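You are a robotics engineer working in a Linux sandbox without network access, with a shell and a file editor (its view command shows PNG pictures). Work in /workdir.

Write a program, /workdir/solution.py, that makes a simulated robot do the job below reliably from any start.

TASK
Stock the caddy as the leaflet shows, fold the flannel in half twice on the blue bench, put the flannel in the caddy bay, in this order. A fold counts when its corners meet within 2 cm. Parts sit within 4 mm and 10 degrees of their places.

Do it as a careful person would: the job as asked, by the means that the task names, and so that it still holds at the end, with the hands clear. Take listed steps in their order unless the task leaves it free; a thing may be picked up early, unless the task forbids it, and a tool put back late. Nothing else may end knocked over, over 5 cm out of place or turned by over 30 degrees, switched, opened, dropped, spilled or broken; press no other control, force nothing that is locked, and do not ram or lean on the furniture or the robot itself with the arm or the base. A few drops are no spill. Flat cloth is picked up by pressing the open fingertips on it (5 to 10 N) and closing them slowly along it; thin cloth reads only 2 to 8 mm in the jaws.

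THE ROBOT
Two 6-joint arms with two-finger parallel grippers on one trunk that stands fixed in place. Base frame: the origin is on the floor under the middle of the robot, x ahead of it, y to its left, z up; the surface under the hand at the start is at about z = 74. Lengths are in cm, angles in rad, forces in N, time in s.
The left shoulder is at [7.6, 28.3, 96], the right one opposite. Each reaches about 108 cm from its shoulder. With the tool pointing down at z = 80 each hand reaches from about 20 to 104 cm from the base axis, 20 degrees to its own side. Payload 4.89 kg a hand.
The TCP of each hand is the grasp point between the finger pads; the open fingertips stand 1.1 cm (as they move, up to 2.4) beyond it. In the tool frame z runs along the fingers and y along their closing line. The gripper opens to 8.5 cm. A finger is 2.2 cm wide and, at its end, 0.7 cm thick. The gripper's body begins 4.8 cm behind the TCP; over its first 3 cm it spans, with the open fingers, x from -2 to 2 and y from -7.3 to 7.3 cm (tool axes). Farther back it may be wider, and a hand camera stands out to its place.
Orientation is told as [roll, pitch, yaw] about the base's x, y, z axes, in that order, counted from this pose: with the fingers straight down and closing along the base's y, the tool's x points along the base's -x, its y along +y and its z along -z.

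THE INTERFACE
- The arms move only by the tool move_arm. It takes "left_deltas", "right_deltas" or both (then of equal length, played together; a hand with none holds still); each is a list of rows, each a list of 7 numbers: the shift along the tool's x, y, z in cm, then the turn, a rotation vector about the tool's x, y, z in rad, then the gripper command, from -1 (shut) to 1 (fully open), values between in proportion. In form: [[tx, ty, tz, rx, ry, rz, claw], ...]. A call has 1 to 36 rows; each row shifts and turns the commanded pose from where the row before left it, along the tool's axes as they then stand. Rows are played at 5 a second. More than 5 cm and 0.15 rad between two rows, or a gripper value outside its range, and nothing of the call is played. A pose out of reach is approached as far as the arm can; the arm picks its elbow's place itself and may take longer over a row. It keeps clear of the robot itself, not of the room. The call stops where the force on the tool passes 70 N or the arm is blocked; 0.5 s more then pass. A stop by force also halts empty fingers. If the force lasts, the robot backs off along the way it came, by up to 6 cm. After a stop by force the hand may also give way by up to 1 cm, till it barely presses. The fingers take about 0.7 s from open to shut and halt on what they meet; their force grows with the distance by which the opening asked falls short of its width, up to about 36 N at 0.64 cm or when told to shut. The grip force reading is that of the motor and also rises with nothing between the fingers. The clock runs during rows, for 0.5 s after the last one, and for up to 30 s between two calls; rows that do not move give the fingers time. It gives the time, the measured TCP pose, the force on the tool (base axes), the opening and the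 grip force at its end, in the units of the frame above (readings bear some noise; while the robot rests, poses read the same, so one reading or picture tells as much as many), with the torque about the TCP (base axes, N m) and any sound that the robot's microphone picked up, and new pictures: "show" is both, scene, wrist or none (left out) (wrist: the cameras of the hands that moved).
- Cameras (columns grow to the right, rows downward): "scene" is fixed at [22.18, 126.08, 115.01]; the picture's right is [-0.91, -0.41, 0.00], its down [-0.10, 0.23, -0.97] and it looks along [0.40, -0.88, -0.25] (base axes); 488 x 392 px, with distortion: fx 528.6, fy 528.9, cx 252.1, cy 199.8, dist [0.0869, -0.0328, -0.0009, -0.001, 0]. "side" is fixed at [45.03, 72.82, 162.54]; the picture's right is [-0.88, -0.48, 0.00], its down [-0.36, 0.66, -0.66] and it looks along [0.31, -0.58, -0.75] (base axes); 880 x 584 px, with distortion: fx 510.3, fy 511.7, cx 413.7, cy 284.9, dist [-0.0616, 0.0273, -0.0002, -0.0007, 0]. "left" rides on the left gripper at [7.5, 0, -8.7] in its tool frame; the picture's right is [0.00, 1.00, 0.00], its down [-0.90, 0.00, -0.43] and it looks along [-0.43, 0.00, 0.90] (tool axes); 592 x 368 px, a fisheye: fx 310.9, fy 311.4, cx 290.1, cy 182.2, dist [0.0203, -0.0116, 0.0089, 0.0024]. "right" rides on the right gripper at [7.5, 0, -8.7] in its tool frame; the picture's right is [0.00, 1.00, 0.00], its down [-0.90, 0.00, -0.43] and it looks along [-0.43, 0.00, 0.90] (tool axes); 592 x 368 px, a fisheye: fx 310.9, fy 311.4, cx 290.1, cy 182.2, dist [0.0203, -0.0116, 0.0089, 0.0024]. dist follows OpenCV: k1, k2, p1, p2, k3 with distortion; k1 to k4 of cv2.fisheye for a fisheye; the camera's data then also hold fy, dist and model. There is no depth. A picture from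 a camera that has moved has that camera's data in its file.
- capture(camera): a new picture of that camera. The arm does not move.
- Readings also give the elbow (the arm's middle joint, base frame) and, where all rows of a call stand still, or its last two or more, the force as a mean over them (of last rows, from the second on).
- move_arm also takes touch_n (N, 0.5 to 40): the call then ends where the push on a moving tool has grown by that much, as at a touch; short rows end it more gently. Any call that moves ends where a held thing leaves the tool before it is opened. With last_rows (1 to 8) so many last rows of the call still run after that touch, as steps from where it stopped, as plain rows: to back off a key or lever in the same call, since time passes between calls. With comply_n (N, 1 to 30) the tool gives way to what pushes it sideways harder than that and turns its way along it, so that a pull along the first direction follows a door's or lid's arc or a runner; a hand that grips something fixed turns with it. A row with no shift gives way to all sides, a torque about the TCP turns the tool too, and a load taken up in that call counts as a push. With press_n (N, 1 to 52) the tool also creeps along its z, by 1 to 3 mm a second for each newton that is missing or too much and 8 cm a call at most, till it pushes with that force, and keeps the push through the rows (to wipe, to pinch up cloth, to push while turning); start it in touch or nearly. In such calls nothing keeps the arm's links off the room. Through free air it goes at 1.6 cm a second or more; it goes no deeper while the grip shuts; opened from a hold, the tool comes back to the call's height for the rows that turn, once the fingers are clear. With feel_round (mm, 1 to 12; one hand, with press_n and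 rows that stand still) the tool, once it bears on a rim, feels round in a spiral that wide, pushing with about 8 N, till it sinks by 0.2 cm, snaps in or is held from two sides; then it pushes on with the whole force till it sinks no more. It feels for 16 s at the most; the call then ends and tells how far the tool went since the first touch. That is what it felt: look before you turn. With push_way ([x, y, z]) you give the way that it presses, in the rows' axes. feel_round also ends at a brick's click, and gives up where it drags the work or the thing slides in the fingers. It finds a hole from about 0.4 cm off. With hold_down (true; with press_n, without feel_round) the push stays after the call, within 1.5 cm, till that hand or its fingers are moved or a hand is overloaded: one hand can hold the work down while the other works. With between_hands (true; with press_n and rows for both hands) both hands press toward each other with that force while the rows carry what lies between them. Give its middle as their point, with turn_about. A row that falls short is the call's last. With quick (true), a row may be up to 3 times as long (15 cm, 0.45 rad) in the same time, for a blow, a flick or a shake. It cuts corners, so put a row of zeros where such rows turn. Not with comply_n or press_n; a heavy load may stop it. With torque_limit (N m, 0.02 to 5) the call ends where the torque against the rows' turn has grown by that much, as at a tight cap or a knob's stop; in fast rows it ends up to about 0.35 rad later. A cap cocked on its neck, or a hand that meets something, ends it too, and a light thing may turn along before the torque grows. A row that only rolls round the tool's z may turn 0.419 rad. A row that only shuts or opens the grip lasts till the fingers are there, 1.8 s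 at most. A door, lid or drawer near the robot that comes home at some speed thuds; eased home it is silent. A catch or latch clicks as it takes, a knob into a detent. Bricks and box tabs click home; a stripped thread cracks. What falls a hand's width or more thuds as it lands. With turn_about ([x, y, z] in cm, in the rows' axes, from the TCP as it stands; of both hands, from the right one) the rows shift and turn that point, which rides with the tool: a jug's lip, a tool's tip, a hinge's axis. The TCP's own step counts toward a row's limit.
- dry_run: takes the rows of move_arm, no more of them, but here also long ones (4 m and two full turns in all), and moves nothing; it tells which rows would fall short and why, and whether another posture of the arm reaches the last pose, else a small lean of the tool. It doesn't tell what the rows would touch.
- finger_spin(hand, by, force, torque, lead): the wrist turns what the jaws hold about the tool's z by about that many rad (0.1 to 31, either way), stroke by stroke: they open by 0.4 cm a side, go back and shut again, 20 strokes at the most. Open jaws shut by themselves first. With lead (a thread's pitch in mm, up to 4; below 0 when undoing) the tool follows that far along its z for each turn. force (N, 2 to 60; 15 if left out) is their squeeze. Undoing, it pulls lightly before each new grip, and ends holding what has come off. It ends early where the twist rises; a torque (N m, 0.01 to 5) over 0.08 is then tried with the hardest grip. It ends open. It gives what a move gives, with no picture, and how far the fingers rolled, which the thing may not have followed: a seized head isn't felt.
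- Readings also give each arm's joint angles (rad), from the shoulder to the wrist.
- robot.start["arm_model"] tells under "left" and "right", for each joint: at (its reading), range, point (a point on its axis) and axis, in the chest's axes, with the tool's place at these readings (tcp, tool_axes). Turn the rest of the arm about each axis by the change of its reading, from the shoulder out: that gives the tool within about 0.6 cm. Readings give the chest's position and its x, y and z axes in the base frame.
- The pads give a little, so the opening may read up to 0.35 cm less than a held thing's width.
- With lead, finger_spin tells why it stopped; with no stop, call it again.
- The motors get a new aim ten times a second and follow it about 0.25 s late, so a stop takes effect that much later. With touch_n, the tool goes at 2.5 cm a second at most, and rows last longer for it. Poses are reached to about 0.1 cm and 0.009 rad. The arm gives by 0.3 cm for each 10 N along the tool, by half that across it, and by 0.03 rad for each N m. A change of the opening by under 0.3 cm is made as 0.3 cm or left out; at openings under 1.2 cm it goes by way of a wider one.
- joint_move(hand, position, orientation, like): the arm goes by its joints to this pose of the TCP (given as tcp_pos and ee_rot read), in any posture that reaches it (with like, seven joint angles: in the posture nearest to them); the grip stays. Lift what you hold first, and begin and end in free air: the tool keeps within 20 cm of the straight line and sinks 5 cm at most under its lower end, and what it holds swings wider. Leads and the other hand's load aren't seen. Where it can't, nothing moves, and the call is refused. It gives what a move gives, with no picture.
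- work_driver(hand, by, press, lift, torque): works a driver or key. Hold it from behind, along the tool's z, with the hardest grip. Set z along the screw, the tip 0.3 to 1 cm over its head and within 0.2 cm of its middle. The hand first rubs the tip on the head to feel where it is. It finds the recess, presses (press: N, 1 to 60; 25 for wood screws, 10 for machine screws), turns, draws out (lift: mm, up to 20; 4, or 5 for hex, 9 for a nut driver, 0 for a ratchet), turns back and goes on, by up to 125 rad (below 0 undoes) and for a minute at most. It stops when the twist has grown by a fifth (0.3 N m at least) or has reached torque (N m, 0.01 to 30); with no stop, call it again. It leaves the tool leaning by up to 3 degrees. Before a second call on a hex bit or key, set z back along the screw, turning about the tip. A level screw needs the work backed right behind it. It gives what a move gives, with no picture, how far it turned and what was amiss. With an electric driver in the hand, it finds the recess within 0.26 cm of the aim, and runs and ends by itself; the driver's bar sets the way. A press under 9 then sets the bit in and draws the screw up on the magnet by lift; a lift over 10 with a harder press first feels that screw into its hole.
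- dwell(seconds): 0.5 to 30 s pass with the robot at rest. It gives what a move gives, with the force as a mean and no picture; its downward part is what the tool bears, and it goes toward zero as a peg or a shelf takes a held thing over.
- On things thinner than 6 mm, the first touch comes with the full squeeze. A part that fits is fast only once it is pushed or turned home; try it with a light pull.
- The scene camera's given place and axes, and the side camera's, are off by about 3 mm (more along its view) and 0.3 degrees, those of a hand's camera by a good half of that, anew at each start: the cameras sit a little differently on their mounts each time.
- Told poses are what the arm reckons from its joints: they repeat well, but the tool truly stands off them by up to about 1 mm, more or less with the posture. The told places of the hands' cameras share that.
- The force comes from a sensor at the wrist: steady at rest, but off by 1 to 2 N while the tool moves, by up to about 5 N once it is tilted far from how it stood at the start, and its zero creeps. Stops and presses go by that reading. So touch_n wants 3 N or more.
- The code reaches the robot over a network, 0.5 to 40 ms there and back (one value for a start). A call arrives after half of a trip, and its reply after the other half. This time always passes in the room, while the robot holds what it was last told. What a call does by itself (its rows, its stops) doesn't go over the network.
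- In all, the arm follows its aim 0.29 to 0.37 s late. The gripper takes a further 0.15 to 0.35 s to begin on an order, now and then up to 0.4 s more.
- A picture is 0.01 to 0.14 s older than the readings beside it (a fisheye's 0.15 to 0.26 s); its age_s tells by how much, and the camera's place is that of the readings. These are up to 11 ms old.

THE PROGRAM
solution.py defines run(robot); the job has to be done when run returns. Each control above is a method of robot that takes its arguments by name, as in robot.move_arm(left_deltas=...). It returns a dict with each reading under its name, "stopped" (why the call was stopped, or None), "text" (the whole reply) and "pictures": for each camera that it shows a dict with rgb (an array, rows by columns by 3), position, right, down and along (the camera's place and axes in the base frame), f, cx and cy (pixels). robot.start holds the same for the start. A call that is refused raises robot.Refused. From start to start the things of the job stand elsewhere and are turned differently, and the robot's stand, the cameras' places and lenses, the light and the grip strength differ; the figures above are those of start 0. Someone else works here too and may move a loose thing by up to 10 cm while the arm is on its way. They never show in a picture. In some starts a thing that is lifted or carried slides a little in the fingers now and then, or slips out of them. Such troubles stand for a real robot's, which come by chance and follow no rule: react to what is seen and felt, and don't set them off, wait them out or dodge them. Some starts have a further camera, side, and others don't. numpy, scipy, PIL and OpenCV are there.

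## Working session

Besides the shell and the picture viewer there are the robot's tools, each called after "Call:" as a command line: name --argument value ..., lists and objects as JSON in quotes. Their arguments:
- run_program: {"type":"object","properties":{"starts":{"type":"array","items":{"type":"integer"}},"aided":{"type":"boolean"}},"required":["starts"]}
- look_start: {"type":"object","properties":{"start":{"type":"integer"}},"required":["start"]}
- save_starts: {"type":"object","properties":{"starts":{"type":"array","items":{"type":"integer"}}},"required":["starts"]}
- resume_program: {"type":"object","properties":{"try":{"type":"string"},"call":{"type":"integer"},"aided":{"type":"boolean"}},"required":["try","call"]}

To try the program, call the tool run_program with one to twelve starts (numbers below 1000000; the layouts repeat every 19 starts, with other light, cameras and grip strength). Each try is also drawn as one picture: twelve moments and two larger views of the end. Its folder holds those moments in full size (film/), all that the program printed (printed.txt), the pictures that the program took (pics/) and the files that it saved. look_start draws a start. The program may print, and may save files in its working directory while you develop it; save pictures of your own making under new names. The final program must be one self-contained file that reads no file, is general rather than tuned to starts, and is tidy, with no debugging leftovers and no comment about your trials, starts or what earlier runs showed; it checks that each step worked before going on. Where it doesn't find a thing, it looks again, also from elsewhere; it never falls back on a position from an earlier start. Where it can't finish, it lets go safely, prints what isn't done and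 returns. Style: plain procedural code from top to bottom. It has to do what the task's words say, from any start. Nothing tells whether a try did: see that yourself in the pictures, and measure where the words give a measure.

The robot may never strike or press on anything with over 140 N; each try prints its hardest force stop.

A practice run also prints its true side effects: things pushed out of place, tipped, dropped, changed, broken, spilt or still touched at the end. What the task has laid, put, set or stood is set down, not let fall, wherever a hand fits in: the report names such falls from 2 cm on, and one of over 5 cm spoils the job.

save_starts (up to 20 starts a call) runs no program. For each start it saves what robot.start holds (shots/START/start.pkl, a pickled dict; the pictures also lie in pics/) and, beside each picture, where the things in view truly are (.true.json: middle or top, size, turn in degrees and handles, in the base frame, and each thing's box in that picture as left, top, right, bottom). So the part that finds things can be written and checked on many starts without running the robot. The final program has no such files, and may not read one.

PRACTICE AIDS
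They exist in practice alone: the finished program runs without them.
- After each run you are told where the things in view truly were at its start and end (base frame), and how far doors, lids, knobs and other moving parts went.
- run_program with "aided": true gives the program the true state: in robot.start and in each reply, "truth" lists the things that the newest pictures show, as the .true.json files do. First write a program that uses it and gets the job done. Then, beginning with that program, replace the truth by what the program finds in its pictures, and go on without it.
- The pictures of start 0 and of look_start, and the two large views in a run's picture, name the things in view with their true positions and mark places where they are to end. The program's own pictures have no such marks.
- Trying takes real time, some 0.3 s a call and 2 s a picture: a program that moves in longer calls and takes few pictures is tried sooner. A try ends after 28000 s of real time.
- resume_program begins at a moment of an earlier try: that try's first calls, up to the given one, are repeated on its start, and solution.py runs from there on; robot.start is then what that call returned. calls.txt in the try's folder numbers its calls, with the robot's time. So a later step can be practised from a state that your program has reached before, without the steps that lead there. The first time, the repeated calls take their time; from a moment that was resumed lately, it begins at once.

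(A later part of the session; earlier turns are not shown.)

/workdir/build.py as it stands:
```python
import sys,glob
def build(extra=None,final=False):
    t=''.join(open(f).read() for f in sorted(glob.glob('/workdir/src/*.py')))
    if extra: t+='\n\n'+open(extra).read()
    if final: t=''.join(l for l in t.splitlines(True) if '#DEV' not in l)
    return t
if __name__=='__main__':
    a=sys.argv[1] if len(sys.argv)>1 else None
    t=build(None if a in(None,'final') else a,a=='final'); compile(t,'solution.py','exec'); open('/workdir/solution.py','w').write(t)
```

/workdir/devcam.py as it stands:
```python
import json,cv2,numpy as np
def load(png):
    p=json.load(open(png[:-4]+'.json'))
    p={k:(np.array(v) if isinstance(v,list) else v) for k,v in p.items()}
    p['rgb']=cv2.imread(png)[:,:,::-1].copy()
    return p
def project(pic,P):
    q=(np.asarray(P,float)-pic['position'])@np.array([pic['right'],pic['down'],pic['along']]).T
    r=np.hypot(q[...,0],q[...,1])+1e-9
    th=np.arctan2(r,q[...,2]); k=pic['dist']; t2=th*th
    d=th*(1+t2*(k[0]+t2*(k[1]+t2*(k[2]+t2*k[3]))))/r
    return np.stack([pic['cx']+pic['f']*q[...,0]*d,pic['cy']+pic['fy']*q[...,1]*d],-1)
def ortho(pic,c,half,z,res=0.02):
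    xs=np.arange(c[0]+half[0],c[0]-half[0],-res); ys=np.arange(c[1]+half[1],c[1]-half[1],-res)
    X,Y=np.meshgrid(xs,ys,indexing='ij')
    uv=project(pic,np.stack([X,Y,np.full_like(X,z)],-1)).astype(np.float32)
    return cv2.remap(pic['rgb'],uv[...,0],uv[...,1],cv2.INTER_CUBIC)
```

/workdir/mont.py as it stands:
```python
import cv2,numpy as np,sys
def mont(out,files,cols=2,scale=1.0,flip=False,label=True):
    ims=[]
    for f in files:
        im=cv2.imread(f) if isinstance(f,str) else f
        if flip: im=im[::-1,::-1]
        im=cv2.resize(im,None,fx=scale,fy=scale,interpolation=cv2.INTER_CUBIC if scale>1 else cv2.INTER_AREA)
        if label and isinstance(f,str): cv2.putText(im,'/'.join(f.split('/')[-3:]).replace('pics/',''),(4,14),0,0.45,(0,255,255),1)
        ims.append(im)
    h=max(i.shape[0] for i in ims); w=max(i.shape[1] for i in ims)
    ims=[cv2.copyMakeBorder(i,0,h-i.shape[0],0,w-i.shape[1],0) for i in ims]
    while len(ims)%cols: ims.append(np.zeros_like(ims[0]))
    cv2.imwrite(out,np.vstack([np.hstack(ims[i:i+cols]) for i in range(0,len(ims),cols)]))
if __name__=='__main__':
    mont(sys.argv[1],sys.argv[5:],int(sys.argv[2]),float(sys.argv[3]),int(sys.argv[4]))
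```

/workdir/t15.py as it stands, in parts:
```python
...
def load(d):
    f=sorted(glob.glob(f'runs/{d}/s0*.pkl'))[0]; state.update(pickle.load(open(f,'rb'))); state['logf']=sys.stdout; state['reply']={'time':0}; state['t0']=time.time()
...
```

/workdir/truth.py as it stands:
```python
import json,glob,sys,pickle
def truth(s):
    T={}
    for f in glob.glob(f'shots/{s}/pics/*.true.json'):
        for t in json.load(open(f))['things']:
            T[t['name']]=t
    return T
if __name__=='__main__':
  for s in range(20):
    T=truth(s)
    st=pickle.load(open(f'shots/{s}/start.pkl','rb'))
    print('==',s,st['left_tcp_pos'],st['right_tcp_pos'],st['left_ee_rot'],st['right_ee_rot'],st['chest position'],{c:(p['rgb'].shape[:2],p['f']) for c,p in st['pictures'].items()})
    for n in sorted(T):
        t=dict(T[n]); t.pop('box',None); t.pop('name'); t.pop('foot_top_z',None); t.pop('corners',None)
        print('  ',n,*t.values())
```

```bash
cd /workdir; cat sv.py; python3 sv.py 3 1.0 039_start58:600,601,694 039_start72:489,490,583 039_start67:514,515,619 039_start59:362,363 038_start38:442
```

```text
import sys,pickle,cv2,numpy as np,glob
from mont import mont
# sv.py cols scale RUN:n,n RUN:n ...   shows pictures by call number
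ims=[]
for a in sys.argv[3:]:
    d,ns=a.split(':')
    for n in ns.split(','):
        p=pickle.load(open(f'runs/{d}/v{int(n):04d}.pkl','rb'))[0]
        i=cv2.convertScaleAbs(np.ascontiguousarray(np.asarray(p['rgb'])[:,:,::-1]),alpha=1.3); cv2.putText(i,d[-7:]+':'+n,(4,18),0,0.65,(0,255,255),2); ims.append(i)
mont('v/a.png',ims,int(sys.argv[1]),float(sys.argv[2]))
```

View /workdir/v/a.png

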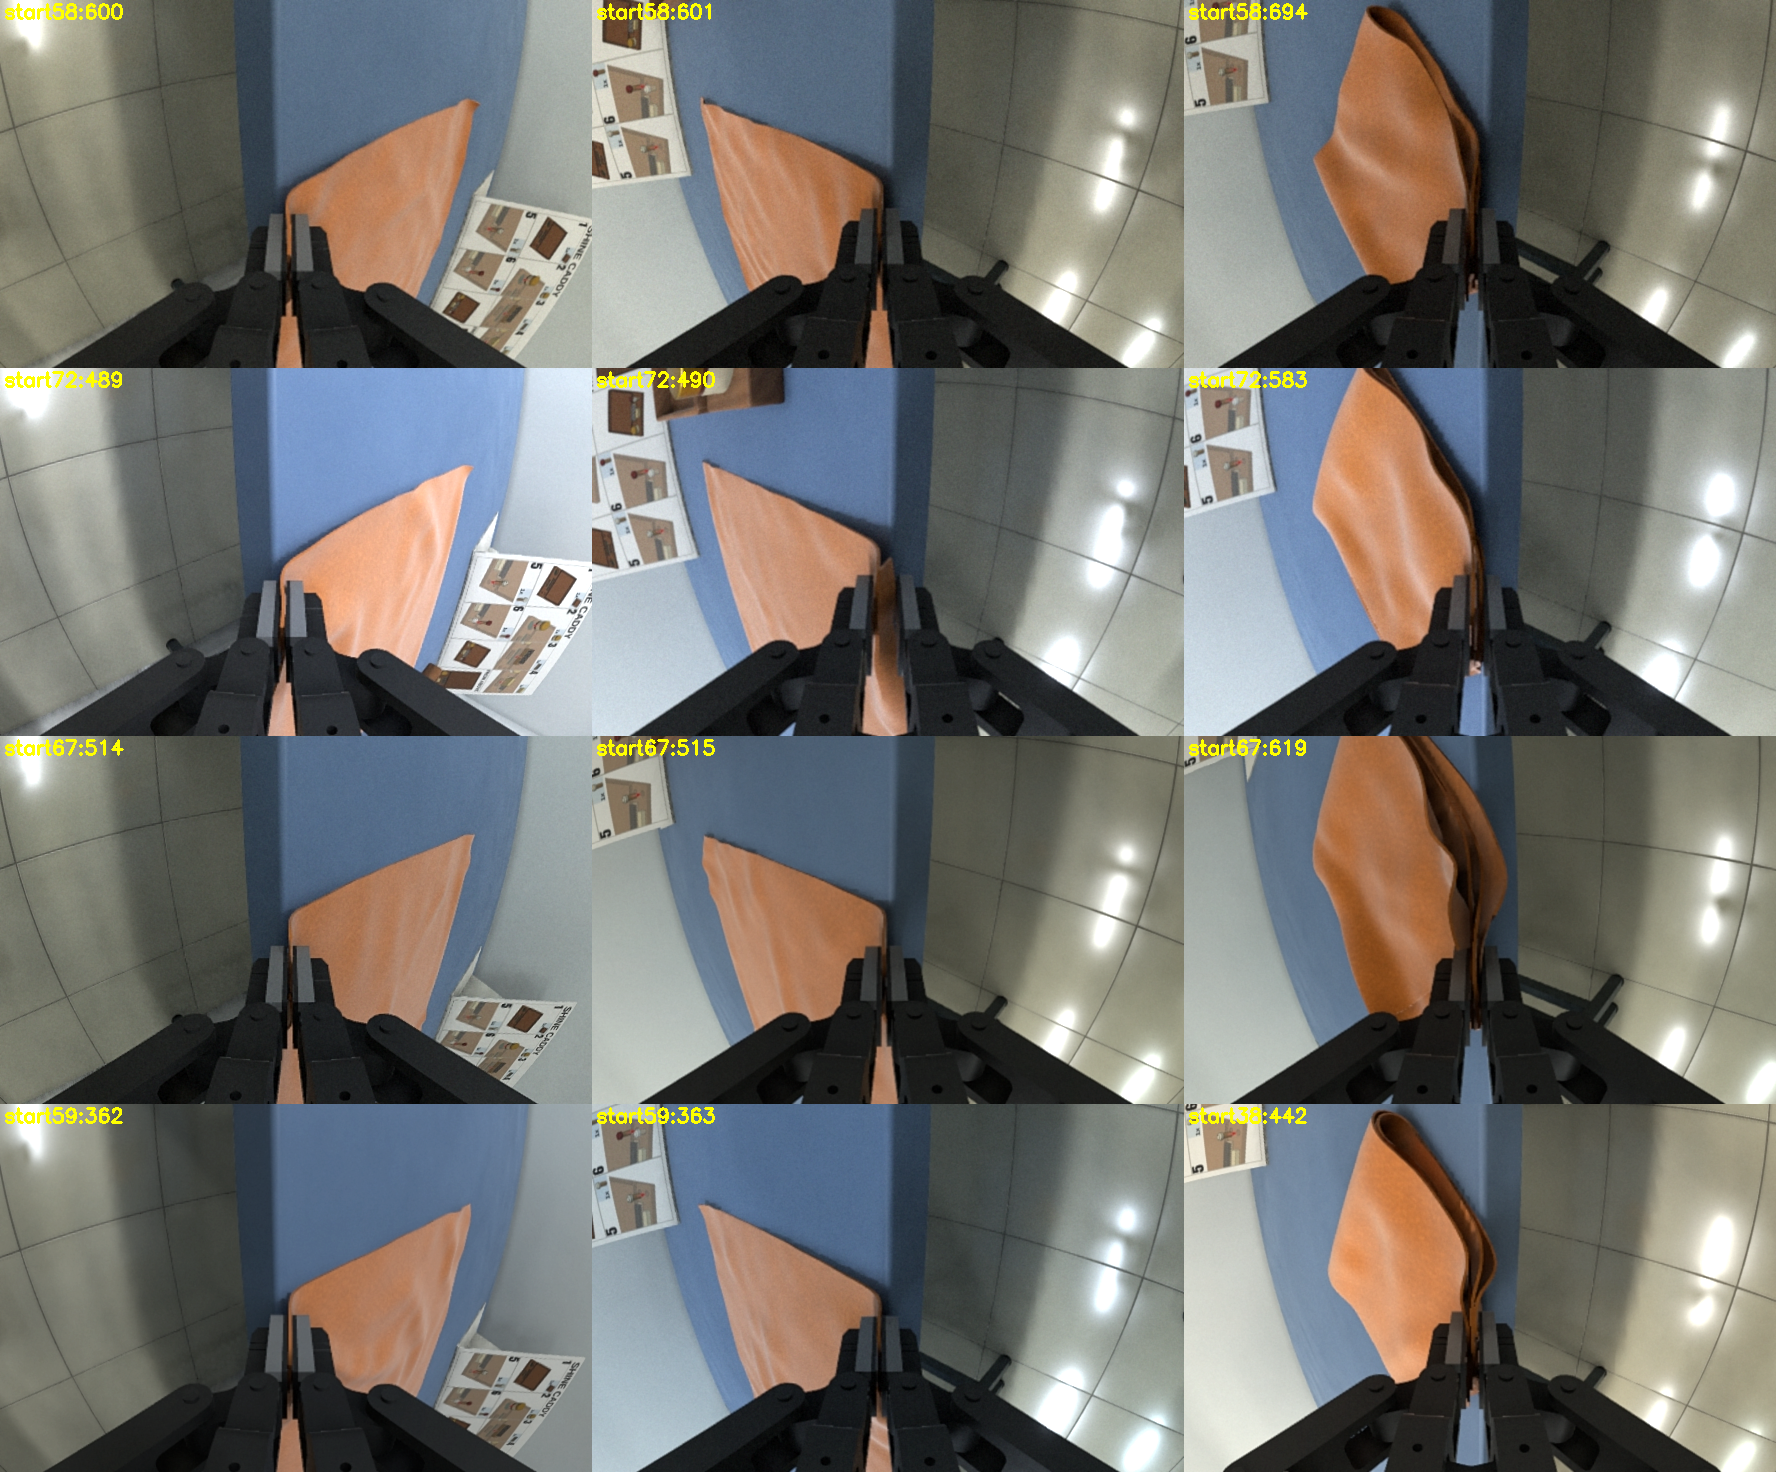

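```bash
cd /workdir; cat off.py; python3 - <<'E'
import pickle,numpy as np
r=pickle.load(open('v/corners.pkl','rb'))
print(len(r))
for x in sorted(r,key=lambda x:-x[3]):
    if x[3]>0.45 or np.hypot(x[9],x[10])>0.9: print(x[0][-2:],x[1],x[2],'b %.2f (%.2f %.2f) tan %.2f %.2f'%x[3:8],'ret %.1f lat %.1f z %.1f'%x[9:])
E
```

```text
import sys,glob,json,pickle; sys.path.insert(0,'/workdir')
import build as _b
exec(compile(_b.build(),'/workdir/all.py','exec')); open('/workdir/all.py','w').write(_b.build())
from devcam import load
from truth import truth
from mont import mont
state.update(mount={h:np.zeros(6) for h in HANDS},pose={})
CAMAX=np.array([[0,1,0],[-0.9024,0,-0.4309],[-0.4309,0,0.9024]]).T
def vpng(f,width=8.5):
    p=load(f); h='left' if 'left' in f.split('/')[-1] else 'right'
    A=np.array([p['right'],p['down'],p['along']]).T@CAMAX.T
    return make_view(p,h,(p['position']-A@CAMERA_AT,A),width)
def vpkl(f):
    p,h,pose,w,m,T=pickle.load(open(f,'rb')); state['mount'][h]=m
    v=make_view(p,h,pose,w); v['hand']=h; v['T']={t['name']:t for t in T or []}; v['width']=w
    import re
    st=int(re.search(r'start(\d+)',f).group(1))%19; t=truth(st); b=(t if isinstance(t,dict) else {x['name']:x for x in t})['caddy bay']['top']; state['caddy']=np.array([b[0]-3.8,b[1],0,76.3])
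    k=(t if isinstance(t,dict) else {x['name']:x for x in t})['dauber block']; k=v['T'].get('dauber block',k); yw=math.radians(k['yaw']); state['block']=dict(middle=np.array(k['centre']),yaw=yw,axes=spin(yw*UP))
    return v
def bgr(v,g=1.3): return cv2.convertScaleAbs(np.ascontiguousarray(v['rgb'][:,:,::-1]),alpha=g)
def outline(im,m,c):
    cv2.drawContours(im,cv2.findContours(m.astype(np.uint8),cv2.RETR_LIST,cv2.CHAIN_APPROX_NONE)[0],-1,c,1)
256
48 444 0 b 3.66 (3.69 3.20) tan 0.10 0.47 ret 0.7 lat 0.1 z 3.2
36 412 0 b 2.68 (2.41 2.83) tan 0.05 0.41 ret 0.3 lat 0.3 z 2.1
57 413 1 b 2.30 (2.34 2.29) tan 0.55 0.18 ret 5.1 lat -0.6 z 0.1
59 491 2 b 2.09 (2.06 0.56) tan 0.52 0.87 ret 2.2 lat 0.4 z 0.1
57 432 1 b 2.09 (2.09 2.13) tan 0.44 0.07 ret 4.5 lat -0.3 z 0.1
67 480 3 b 1.99 (0.20 1.97) tan 0.99 0.63 ret 3.6 lat 0.4 z 0.1
67 394 0 b 1.93 (2.13 1.98) tan 0.10 0.45 ret 3.8 lat -0.4 z 0.1
41 470 1 b 1.87 (1.49 2.00) tan 0.40 0.06 ret 2.6 lat -0.6 z 2.4
67 441 3 b 1.86 (1.87 2.13) tan 0.84 0.48 ret 3.6 lat -0.4 z 0.1
67 375 0 b 1.85 (2.03 1.85) tan 0.05 0.40 ret 3.6 lat -0.6 z 0.1
67 405 0 b 1.85 (2.06 2.02) tan 0.19 0.53 ret 3.9 lat -0.0 z 0.1
59 491 1 b 1.83 (1.47 1.73) tan 0.50 0.15 ret 2.8 lat 0.6 z 0.1
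59 510 2 b 1.81 (1.69 1.74) tan 0.47 0.83 ret 1.6 lat 0.6 z 0.1
57 480 3 b 1.78 (nan 1.75) tan 0.91 0.58 ret 1.6 lat 0.0 z 0.1
57 413 2 b 1.69 (1.71 1.46) tan 0.45 0.83 ret 3.4 lat -0.5 z 0.1
36 468 0 b 1.68 (1.79 2.59) tan 0.06 0.41 ret 0.7 lat 0.5 z 3.1
45 365 0 b 1.65 (1.67 1.44) tan 0.11 0.45 ret 2.5 lat 0.0 z 1.8
57 480 0 b 1.62 (1.63 1.78) tan 0.12 0.45 ret 2.8 lat 0.1 z 0.1
48 444 1 b 1.59 (1.49 1.72) tan 0.40 0.06 ret 2.6 lat -0.1 z 1.6
57 509 2 b 1.57 (1.57 1.43) tan 0.49 0.85 ret 2.4 lat -0.2 z 0.1
36 440 0 b 1.52 (1.54 2.47) tan 0.05 0.41 ret 0.8 lat 0.2 z 2.8
57 461 0 b 1.51 (1.52 1.52) tan 0.14 0.49 ret 2.9 lat -0.5 z 0.1
57 432 2 b 1.49 (1.43 1.08) tan 0.59 0.95 ret 2.4 lat -0.2 z 0.1
48 489 1 b 1.45 (1.36 1.59) tan 0.40 0.06 ret 2.3 lat -0.3 z 1.7
37 524 3 b 1.45 (-0.26 0.75) tan 0.94 0.57 ret 0.9 lat -0.0 z 0.2
33 324 0 b 1.43 (1.44 2.20) tan 0.06 0.41 ret 0.4 lat -0.3 z 2.7
45 435 3 b 1.42 (0.37 1.43) tan 0.91 0.54 ret 2.2 lat -0.2 z 2.0
48 461 1 b 1.40 (1.33 1.59) tan 0.40 0.06 ret 2.3 lat -0.4 z 1.7
33 296 0 b 1.40 (1.38 2.08) tan 0.06 0.41 ret 0.3 lat -0.3 z 2.7
45 424 3 b 1.40 (nan 1.44) tan 0.90 0.51 ret 2.1 lat -0.4 z 2.0
45 463 3 b 1.39 (nan 1.37) tan 0.90 0.54 ret 2.1 lat -0.3 z 2.1
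59 328 1 b 1.37 (1.21 1.33) tan 0.55 0.18 ret 1.4 lat 0.2 z 1.2
67 510 3 b 1.37 (0.67 1.28) tan 0.92 0.55 ret 2.4 lat 0.6 z 0.1
45 396 3 b 1.32 (1.97 1.34) tan 0.89 0.54 ret 2.2 lat -0.1 z 2.3
67 499 3 b 1.29 (0.94 1.17) tan 0.91 0.56 ret 2.3 lat 0.6 z 0.1
45 474 3 b 1.29 (0.43 1.27) tan 0.91 0.54 ret 2.0 lat -0.2 z 2.0
57 539 2 b 1.22 (1.21 0.06) tan 0.56 0.91 ret 2.0 lat -0.3 z 0.1
41 470 2 b 1.21 (1.20 0.25) tan 0.60 0.94 ret 3.7 lat 0.3 z 2.0
45 365 3 b 1.19 (1.00 1.21) tan 0.91 0.56 ret 2.1 lat 0.0 z 2.3
58 437 3 b 1.18 (1.28 1.26) tan 0.84 0.48 ret 2.3 lat -0.0 z 0.1
57 528 2 b 1.18 (1.15 0.56) tan 0.54 0.90 ret 2.0 lat -0.0 z 0.1
67 480 0 b 1.16 (1.24 0.88) tan 0.04 0.39 ret 2.0 lat -1.4 z 0.1
57 509 1 b 1.14 (1.11 1.18) tan 0.53 0.17 ret 1.2 lat 1.0 z 0.1
58 467 3 b 1.12 (0.44 1.07) tan 0.95 0.59 ret 2.3 lat 0.2 z 0.1
57 528 1 b 1.11 (0.92 1.15) tan 0.48 0.13 ret 1.1 lat 0.3 z 0.6
35 301 3 b 1.11 (nan 1.09) tan 0.93 0.57 ret 1.3 lat -1.1 z 0.4
67 441 0 b 1.08 (1.29 1.16) tan 0.17 0.52 ret 2.8 lat -2.4 z 0.1
35 273 3 b 1.04 (nan 1.05) tan 0.94 0.61 ret 1.3 lat -2.2 z 0.7
37 524 0 b 1.03 (1.13 0.91) tan 0.07 0.44 ret 1.3 lat -0.9 z 0.1
58 566 0 b 1.02 (1.00 1.20) tan 0.19 0.57 ret 0.9 lat -0.5 z 0.1
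45 385 3 b 1.02 (0.92 1.16) tan 0.93 0.63 ret 2.1 lat -0.5 z 2.2
58 456 3 b 1.01 (0.66 0.98) tan 0.90 0.55 ret 2.1 lat -0.2 z 0.1
67 499 0 b 0.99 (1.19 0.86) tan 0.12 0.47 ret 2.2 lat -0.1 z 0.1
59 347 1 b 0.85 (0.41 0.87) tan 0.52 0.14 ret 0.9 lat 0.0 z 1.6
37 458 2 b 0.80 (0.81 0.99) tan 0.57 0.93 ret 0.4 lat 0.2 z 0.5
36 412 3 b 0.80 (-0.32 0.84) tan 0.96 0.60 ret 1.6 lat -1.3 z 0.1
36 395 3 b 0.79 (0.61 0.86) tan 0.81 0.45 ret 0.8 lat -0.5 z 0.1
36 468 3 b 0.77 (-0.42 0.80) tan 0.94 0.59 ret 1.5 lat -1.1 z 0.1
72 419 2 b 0.77 (0.75 0.51) tan 0.48 0.84 ret 1.1 lat -0.4 z 1.8
36 423 3 b 0.77 (0.21 0.74) tan 0.91 0.55 ret 0.6 lat -0.4 z 0.1
36 440 3 b 0.76 (-0.42 0.78) tan 0.96 0.60 ret 1.5 lat -0.9 z 0.1
57 461 3 b 0.74 (0.70 0.71) tan 0.87 0.52 ret 0.8 lat 0.0 z 0.4
37 419 2 b 0.70 (0.71 nan) tan 0.57 0.92 ret 0.3 lat 0.2 z 0.7
33 279 3 b 0.68 (-0.06 0.72) tan 0.90 0.54 ret 0.4 lat -0.1 z 0.1
36 490 3 b 0.67 (0.45 0.66) tan 0.88 0.53 ret 0.5 lat -0.6 z 0.1
33 268 3 b 0.65 (-0.47 0.59) tan 0.91 0.55 ret 0.4 lat -0.3 z 0.1
58 566 1 b 0.64 (0.49 0.65) tan 0.45 0.12 ret 0.5 lat 0.4 z 1.0
36 479 3 b 0.62 (0.00 0.57) tan 0.91 0.55 ret 0.5 lat -0.4 z 0.1
33 257 1 b 0.59 (0.47 0.42) tan 0.44 0.08 ret 0.2 lat 0.0 z 0.1
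36 451 3 b 0.58 (-0.29 0.63) tan 0.91 0.56 ret 0.4 lat -0.4 z 0.1
37 430 2 b 0.58 (0.62 0.80) tan 0.55 0.90 ret 0.1 lat 0.1 z 0.3
67 480 2 b 0.58 (0.56 nan) tan 0.57 0.93 ret -0.1 lat 1.0 z 0.1
38 316 0 b 0.57 (0.58 0.47) tan 0.10 0.46 ret 0.5 lat 0.1 z 0.9
37 480 2 b 0.55 (0.57 0.66) tan 0.53 0.89 ret 0.1 lat 0.1 z 0.3
33 324 1 b 0.55 (0.57 0.42) tan 0.44 0.08 ret 0.2 lat -0.0 z 0.1
59 328 2 b 0.54 (0.46 0.65) tan 0.49 0.85 ret 0.5 lat -0.1 z 0.1
37 441 2 b 0.54 (0.52 0.35) tan 0.54 0.89 ret 0.1 lat 0.1 z 0.3
37 341 2 b 0.54 (0.60 1.15) tan 0.55 0.92 ret 0.1 lat -0.1 z 0.3
38 355 0 b 0.52 (0.53 0.46) tan 0.09 0.43 ret 0.4 lat 0.2 z 0.9
37 380 2 b 0.51 (0.61 1.31) tan 0.58 0.92 ret 0.0 lat 0.1 z 0.5
33 296 1 b 0.51 (0.50 0.49) tan 0.45 0.09 ret 0.2 lat -0.0 z 0.1
37 469 2 b 0.50 (0.50 1.01) tan 0.55 0.90 ret 0.1 lat 0.2 z 0.3
38 277 0 b 0.49 (0.53 0.41) tan 0.09 0.44 ret 0.4 lat 0.1 z 0.8
37 341 1 b 0.49 (0.50 0.43) tan 0.45 0.09 ret 0.0 lat 0.1 z 0.1
35 284 3 b 0.48 (1.45 0.55) tan 0.91 0.57 ret 0.7 lat -0.7 z 0.8
72 455 0 b 0.47 (0.51 0.53) tan 0.06 0.42 ret 0.2 lat 0.0 z 0.1
37 363 2 b 0.46 (0.40 0.57) tan 0.53 0.89 ret 0.1 lat -0.1 z 0.1
37 352 2 b 0.46 (0.45 0.99) tan 0.55 0.90 ret -0.1 lat -0.0 z 0.1
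58 566 2 b 0.41 (0.45 0.16) tan 0.55 0.88 ret 0.9 lat -0.6 z 1.6
48 461 3 b 0.31 (-1.06 0.28) tan 0.93 0.55 ret 0.8 lat 0.9 z 1.6
48 444 3 b 0.25 (-1.10 0.24) tan 0.93 0.56 ret 0.7 lat 0.7 z 1.3
48 500 3 b 0.22 (-1.01 0.25) tan 0.91 0.56 ret 0.6 lat 0.8 z 1.4
48 489 3 b 0.16 (-1.08 0.12) tan 0.93 0.55 ret 0.6 lat 0.8 z 1.5
67 394 2 b 0.12 (0.12 0.04) tan 0.52 0.88 ret -0.4 lat 0.9 z 0.1
38 277 2 b -0.04 (0.01 nan) tan 0.53 0.89 ret -0.2 lat 1.0 z 0.6
67 441 1 b -0.08 (-0.32 -0.07) tan 0.51 0.15 ret -0.3 lat 1.0 z 0.3
57 413 0 b -0.11 (-0.03 -0.38) tan 0.14 0.49 ret -0.5 lat -0.8 z 0.4
67 499 2 b -0.11 (-0.10 -0.53) tan 0.54 0.89 ret -0.6 lat 0.9 z 0.5
59 347 0 b -0.12 (-0.15 -0.19) tan 0.12 0.46 ret -0.2 lat -1.4 z 0.2
37 341 3 b -0.12 (-0.37 -0.03) tan 0.91 0.54 ret 1.0 lat -1.5 z 1.7
38 316 2 b -0.20 (-0.24 nan) tan 0.57 0.90 ret -0.3 lat 0.9 z 0.8
59 491 0 b -0.22 (-0.19 -0.05) tan 0.11 0.48 ret -0.4 lat -1.9 z 0.3
67 510 2 b -0.25 (-0.28 -1.26) tan 0.54 0.90 ret -0.6 lat 0.8 z 0.5
45 365 2 b -0.32 (-0.27 nan) tan 0.56 0.96 ret -0.1 lat 1.0 z 1.6
59 328 0 b -0.37 (-0.33 -0.54) tan 0.14 0.49 ret -0.5 lat -1.0 z 0.3
45 463 2 b -0.38 (-0.31 nan) tan 0.58 0.96 ret 0.2 lat 1.2 z 2.0
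```

```bash
cd /workdir; grep -v "look\|spotted" runs/039_start70/log.txt | sed -E 's/ +/ /g; s/err \[[^]]*\] [0-9.]+ ypl \[[^]]*\]//; s/ M \[[^]]*\]//' | cut -c1-140 | awk 'NR>8' | head -70; grep -l "slipped" runs/03*/log.txt | while read f; do echo $f $(grep -c "TROUBLE.*slipped" $f); done
```

```text
[19|14|25] mv right [ 75.58 -35.98 85.31]  F [0.4, 0.0, 0.0] w 8.51 0.1 
[19|15|27] caddy [ 87.36 -38.22 0. 76.3 ] [ 0.14 0.13 -0.02 -0.19 0.28 0.01] 174.75 {'name': 'caddy bay', 'top': [91.2, -38.2, 74.5], 'size'
[23|16|32] mv right [ 46.08 -50.11 103.8 ]  F [0.1, 0.2, 0.4] w 8.51 0.1 
[26|17|35] mv left [72.09 11.94 90.01]  F [0.0, 0.1, 0.4] w 8.51 0.0 
[26|18|36] close block (array([72.1 , 12.08, 75. ]), np.float64(0.85), array([0., 0., 1.]))
[35|19|56] mv left [80.53 41.55 90. ]  F [0.0, -0.4, 0.2] w 8.51 0.1 
[35|20|58] close jar (array([80.68, 41.54, 76.3 ]), np.float64(0.89), array([0., 0., 1.]))
[35|20|58] grip 1.89 [0.26 0. 0. ] [80.68 41.54 76.6 ] 4.4 2.0 [0. 0. 1.]
[37|21|60] mv left [80.65 41.46 84.32]  F [0.0, -0.4, 0.2] w 8.51 0.0 
[37|22|61] pregrasp jar [80.77 41.59 76.3 ] 0.008 0.87 first [80.68 41.54 76.3 ] 0.004
[38|23|62] mv left [80.78 41.7 82.35]  F [-0.3, 0.1, 0.1] w 6.44 0.2 
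[41|24|64] mv left [80.78 41.57 78.81]  F [0.3, 0.1, 0.9] w 6.44 0.0 {'touch_n': 6.0} 
[42|25|65] mv left [80.76 41.56 78.8 ]  F [-0.4, 0.0, 0.4] w 6.44 0.0 
[44|26|68] mv left [80.76 41.57 78.81]  F [-0.3, -0.1, 0.7] w 4.41 31.5 
[46|28|72] mv left [80.79 41.58 86.75]  F [-0.1, 0.3, -0.9] w 4.41 31.8 
[46|28|72] held 4.41 [-0.01 0. 2.51]
[47|29|74] mv left [79.31 30.14 86.85]  F [-0.4, 0.1, -0.1] w 0.84 2.2 stopped in row 6 (left hand): the held thing left the tool; the comma
[47|29|74] TROUBLE the jar slipped out of the fingers
[48|32|77] mv left [79.28 30.1 88.01]  F [-0.7, 0.2, 0.0] w 0.0 26.4 
[50|33|79] mv left [79.34 30.13 90.03]  F [0.0, 0.1, 0.4] w 8.51 0.2 
[50|34|80] close jar (array([79.15, 38.44, 76.3 ]), np.float64(0.84), array([0., 0., 1.]))
[52|35|81] mv left [79.11 38.49 89.97]  F [-0.2, -0.1, 0.1] w 8.51 0.0 
[52|36|82] close jar (array([79.18, 38.29, 76.3 ]), np.float64(0.89), array([0., 0., 1.]))
[52|36|83] grip 1.89 [0.26 0. 0. ] [79.18 38.29 76.6 ] 4.4 2.0 [0. 0. 1.]
[54|37|85] mv left [79.23 38.28 84.28]  F [-0.3, 0.0, 0.4] w 8.51 0.1 
[54|38|87] pregrasp jar [79.27 38.35 76.3 ] 0.035 0.87 first [79.18 38.29 76.3 ] -0.004
[55|39|88] mv left [79.25 38.36 82.31]  F [-0.3, -0.2, 0.6] w 6.44 0.0 
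[57|40|90] mv left [79.27 38.4 78.85]  F [-0.2, 0.0, 0.4] w 6.44 0.0 {'touch_n': 6.0} 
[58|41|91] mv left [79.23 38.26 78.79]  F [-0.6, 0.0, 0.5] w 6.44 0.1 
[60|42|92] mv left [79.26 38.41 78.78]  F [-0.4, -0.2, 0.4] w 6.44 0.1 
[61|43|93] mv left [79.32 38.31 78.79]  F [-0.6, -0.3, 0.4] w 6.44 0.0 
[62|44|95] mv left [79.25 38.4 78.88]  F [0.2, 0.0, -0.1] w 6.44 0.1 
[64|45|98] mv left [79.25 38.4 78.89]  F [0.0, -0.3, 0.3] w 4.35 32.4 
[66|47|101] mv left [79.28 38.37 86.73]  F [-0.4, 0.0, -1.2] w 4.35 32.4 
[66|47|101] held 4.35 [-0.01 -0. 2.59]
[71|48|108] mv left [ 73.37 -12.51 80.53]  F [-0.3, -0.6, -0.8] w 4.35 32.1 
[73|50|112] mv left [ 73.42 -12.53 78.96]  F [0.1, -0.3, 0.4] w 4.35 32.2 stopped in row 9 (left hand): the force on the tool changed by as 
[73|50|112] set down at [ 73.5 -12.5] [-0.07 -0.03 0.07] [0. 0. 0.] -0.05
[75|51|114] mv left [ 73.42 -12.53 78.95]  F [-0.4, 0.1, 0.0] w 6.4 0.1 
[77|52|116] mv left [ 73.39 -12.52 82.97]  F [-0.8, -0.3, 0.0] w 6.4 0.2 
[81|53|121] mv left [ 45.93 49.82 104.27]  F [-0.4, -0.1, -0.1] w 6.4 0.1 
[84|54|123] mv right [ 73.44 -12.52 89.99]  F [-0.3, -0.6, 0.3] w 8.51 0.1 
[84|55|125] close jar (array([ 73.38, -12.52, 76.3 ]), np.float64(0.84), array([0., 0., 1.]))
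[84|55|125] grip 3.09 [0.26 0. 0. ] [ 73.38 -12.52 76.6 ] 4.4 2.0 True
[86|56|127] mv right [ 73.44 -12.55 84.3 ]  F [0.3, 0.1, 0.8] w 8.51 0.1 
[86|57|128] pregrasp jar [ 73.41 -12.53 76.3 ] -0.005 0.85 first [ 73.38 -12.52 76.3 ] 0.017
[88|58|131] mv right [ 73.39 -12.48 82.31]  F [0.8, -0.4, 0.1] w 6.4 0.0 
[90|59|133] mv right [ 73.43 -12.51 78.82]  F [0.5, -0.2, 0.5] w 6.4 0.0 {'touch_n': 6.0} 
[92|60|135] mv right [ 73.44 -12.51 78.84]  F [0.6, -0.2, 0.3] w 4.41 31.5 
[94|62|139] mv right [ 73.37 -12.54 86.81]  F [-0.1, -0.2, -1.6] w 4.41 31.5 
[94|62|139] held 4.41 [ 0.04 -0. 2.54]
[96|63|144] mv right [ 80.37 -30.51 86.6 ]  F [0.3, -0.2, -1.1] w 4.41 31.8 
[96|64|145] caddy again [0.05 0.06 0. 0. ] 194.0
[99|65|149] mv right [ 75.89 -30.43 82.38]  F [0.6, -0.3, -1.1] w 4.41 31.6 
[100|67|152] mv right [ 75.91 -30.42 81.49]  F [-0.3, 0.0, -0.2] w 4.41 31.6 {'touch_n': 6.0} 
[101|68|153] mv right [ 75.83 -30.5 81.58]  F [0.5, 0.3, -0.7] w 4.41 31.4 
[102|69|155] mv right [ 75.91 -30.42 81.55]  F [0.2, -0.9, -0.6] w 4.41 32.1 
[103|70|157] mv right [ 75.92 -30.41 81.5 ]  F [0.0, -0.2, -0.6] w 4.41 32.4 
[104|71|159] mv right [ 75.83 -30.44 81.54]  F [0.2, -0.2, -0.5] w 4.41 32.2 
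[107|72|162] mv right [ 75.84 -30.44 79.9 ]  F [0.3, -0.2, 1.2] w 4.41 31.9 stopped in row 11 (right hand): the force on the tool changed by
[107|72|162] insert jar [0. 0.] sunk 1.24
[107|72|162] TROUBLE the jar does not go into its pocket
[108|75|167] mv right [ 75.93 -30.4 88.03]  F [0.0, -0.9, -1.4] w 4.41 31.7 
[112|76|172] mv right [72.97 -2.01 80.33]  F [-0.1, -0.2, -0.6] w 4.41 31.6 
[114|78|175] mv right [73.02 -1.99 79.42]  F [-0.2, -0.6, 1.4] w 4.41 32.4 stopped in row 7 (right hand): the force on the tool changed by a
[114|78|175] set down at [73. -2.] [-0.02 0.01 0.58] [0. 0. 0.] -0.0
[116|79|176] mv right [73.02 -1.99 79.43]  F [-0.2, -0.7, 0.8] w 6.4 0.0 
[117|80|177] mv right [73.03 -2. 83.44]  F [0.2, -0.7, -0.1] w 6.4 0.1 
[119|81|179] mv right [72.99 -2.04 90.03]  F [-0.1, 0.5, -0.3] w 8.47 0.0 
[119|82|180] close jar (array([72.91, -2.03, 76.3 ]), np.float64(0.83), array([0., 0., 1.]))
runs/031_start20/log.txt 1
runs/031_start21/log.txt 2
runs/031_start23/log.txt 6
runs/031_start25/log.txt 6
runs/031_start26/log.txt 1
runs/031_start27/log.txt 8
runs/031_start28/log.txt 1
runs/031_start29/log.txt 5
runs/031_start30/log.txt 1
runs/031_start31/log.txt 3
runs/038_start32/log.txt 1
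runs/038_start36/log.txt 3
runs/038_start41/log.txt 1
runs/039_start58/log.txt 2
runs/039_start67/log.txt 1
runs/039_start70/log.txt 3
runs/039_start72/log.txt 3
```

```bash
cd /workdir; grep -v "  look" runs/039_start70/log.txt | sed -E 's/ +/ /g; s/err \[[^]]*\] [0-9.]+ ypl \[[^]]*\]//; s/ M \[[^]]*\]//' | cut -c1-170 | grep -B2 -A7 "slipped" | tail -32; ls runs/039_start70/v*.pkl | tail -8 | tr '\n' ' '
```

```text
[46|28|72] held 4.41 [-0.01 0. 2.51]
[47|29|74] mv left [79.31 30.14 86.85]  F [-0.4, 0.1, -0.1] w 0.84 2.2 stopped in row 6 (left hand): the held thing left the tool; the commanded pose is now the measured 
[47|29|74] TROUBLE the jar slipped out of the fingers
[48|32|77] mv left [79.28 30.1 88.01]  F [-0.7, 0.2, 0.0] w 0.0 26.4 
[50|33|79] mv left [79.34 30.13 90.03]  F [0.0, 0.1, 0.4] w 8.51 0.2 
[50|34|80] close jar (array([79.15, 38.44, 76.3 ]), np.float64(0.84), array([0., 0., 1.]))
[52|35|81] mv left [79.11 38.49 89.97]  F [-0.2, -0.1, 0.1] w 8.51 0.0 
[52|36|82] close jar (array([79.18, 38.29, 76.3 ]), np.float64(0.89), array([0., 0., 1.]))
[52|36|83] grip 1.89 [0.26 0. 0. ] [79.18 38.29 76.6 ] 4.4 2.0 [0. 0. 1.]
[54|37|85] mv left [79.23 38.28 84.28]  F [-0.3, 0.0, 0.4] w 8.51 0.1 
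--
[133|93|190] held 4.41 [-0. 0. 2.5]
[135|94|191] mv right [ 80.11 -29.77 86.77]  F [0.5, -0.3, 0.2] w 2.39 1.2 stopped in row 10 (right hand): the held thing left the tool; the commanded pose is now the mea
[135|94|191] TROUBLE the jar slipped out of the fingers
[136|97|193] mv right [ 80.1 -29.82 87.99]  F [-0.4, -0.9, -0.1] w 0.0 26.5 
[137|98|194] mv right [ 80.1 -29.79 90. ]  F [-0.6, -0.1, 0.5] w 8.51 0.0 
[137|99|195] close jar (array([ 78.97, -21.79, 76.3 ]), np.float64(0.81), array([0., 0., 1.]))
[139|100|196] mv right [ 78.98 -21.72 90.06]  F [-0.7, 0.2, -0.4] w 8.51 0.0 
[139|101|197] close jar (array([ 79.02, -21.74, 76.3 ]), np.float64(0.86), array([0., 0., 1.]))
[139|101|197] grip 3.09 [0.26 0. 0. ] [ 79.02 -21.74 76.6 ] 4.4 2.0 True
[141|102|198] mv right [ 79.08 -21.81 84.3 ]  F [0.5, -0.6, 0.4] w 8.51 0.0 
--
[159|121|216] held 4.41 [ 0.08 -0. 2.53]
[161|122|218] mv right [ 80.33 -30.45 86.65]  F [0.3, 0.2, -0.3] w 3.33 0.1 stopped in row 8 (right hand): the held thing left the tool; the commanded pose is now the mea
[161|122|218] TROUBLE the jar slipped out of the fingers
[161|125|220] mv right [ 80.36 -30.43 87.97]  F [-0.1, -0.9, -0.8] w 0.0 26.3 
[163|126|221] mv right [ 80.32 -30.41 90.04]  F [0.1, -1.2, 0.1] w 8.51 0.0 
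[163|127|222] close jar (array([110.8 , -26.76, 76.3 ]), np.float64(0.47), array([ 0., 0., -1.]))
[165|128|223] mv right [103.9 -27.76 88.34]  F [-0.1, 0.1, -0.2] w 8.51 0.0 
[165|129|224] close jar (array([107.88, -47.85, 76.2 ]), np.float64(0.52), array([-1., 0., 0.]))
[167|130|225] mv right [100.96 -47.39 88.42]  F [0.6, 0.7, -0.6] w 8.51 0.0 
[167|131|226] close jar (array([107.86, -48.74, 76.2 ]), np.float64(0.41), array([-1., 0., 0.]))
runs/039_start70/v0120.pkl runs/039_start70/v0123.pkl runs/039_start70/v0127.pkl runs/039_start70/v0129.pkl runs/039_start70/v0131.pkl runs/039_start70/v0132.pkl runs/039_start70/v0136.pkl runs/039_start70/v0137.pkl 
```

```bash
cd /workdir; python3 sv.py 2 1.0 039_start70:123,127,129,136; grep -v "  look" runs/039_start70/log.txt | sed -E 's/ +/ /g' | cut -c1-150 | tail -8
```

```text
[168|134|227] mv right [100.96 -47.44 88.42] err [ 0. -0.05 0. ] 0.000 ypl [-0.06 0.45 -0.03] F [1.0, 1.2, -0.3] M [15.9 12.1 -5.6] w 8.51 0.1 
[169|135|228] mv right [100.92 -48.27 88.42] err [0. 0.01 0.01] 0.006 ypl [-0.07 0.45 -0.03] F [0.0, 0.6, -0.3] M [ 8. -1.7 -6.2] w 8.51 0.1 
[169|136|229] close jar (array([107.87, -48.75, 76.2 ]), np.float64(0.41), array([-1., 0., 0.]))
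[169|136|229] TROUBLE the jar is out of reach
[170|139|231] mv right [100.92 -48.25 88.42] err [0. 0.02 0. ] 0.000 ypl [-0.07 0.45 -0.03] F [-0.2, 0.7, -0.3] M [ 8.8 -3.7 -6.5] w 8.51 0.1 
[170|139|231] GAVEUP the jar is out of reach
[173|140|232] mv right [ 46.04 -50.06 104.23] err [ 0.04 -0.06 0.23] 0.006 ypl [ 0. -0. 0.] F [0.5, -0.2, -0.4] M [-2. 6. -1.] w 8.51 0.1 
[173|141|233] FT END [[106.6, 24.9, 74.8], [100.8, 16.2, 74.1], [100.7, 13.9, 75.1], [90.9, 26.4, 74.1]] open 0.26 top 80.2 sides [15.8 10.5 2.5 15.9]
```

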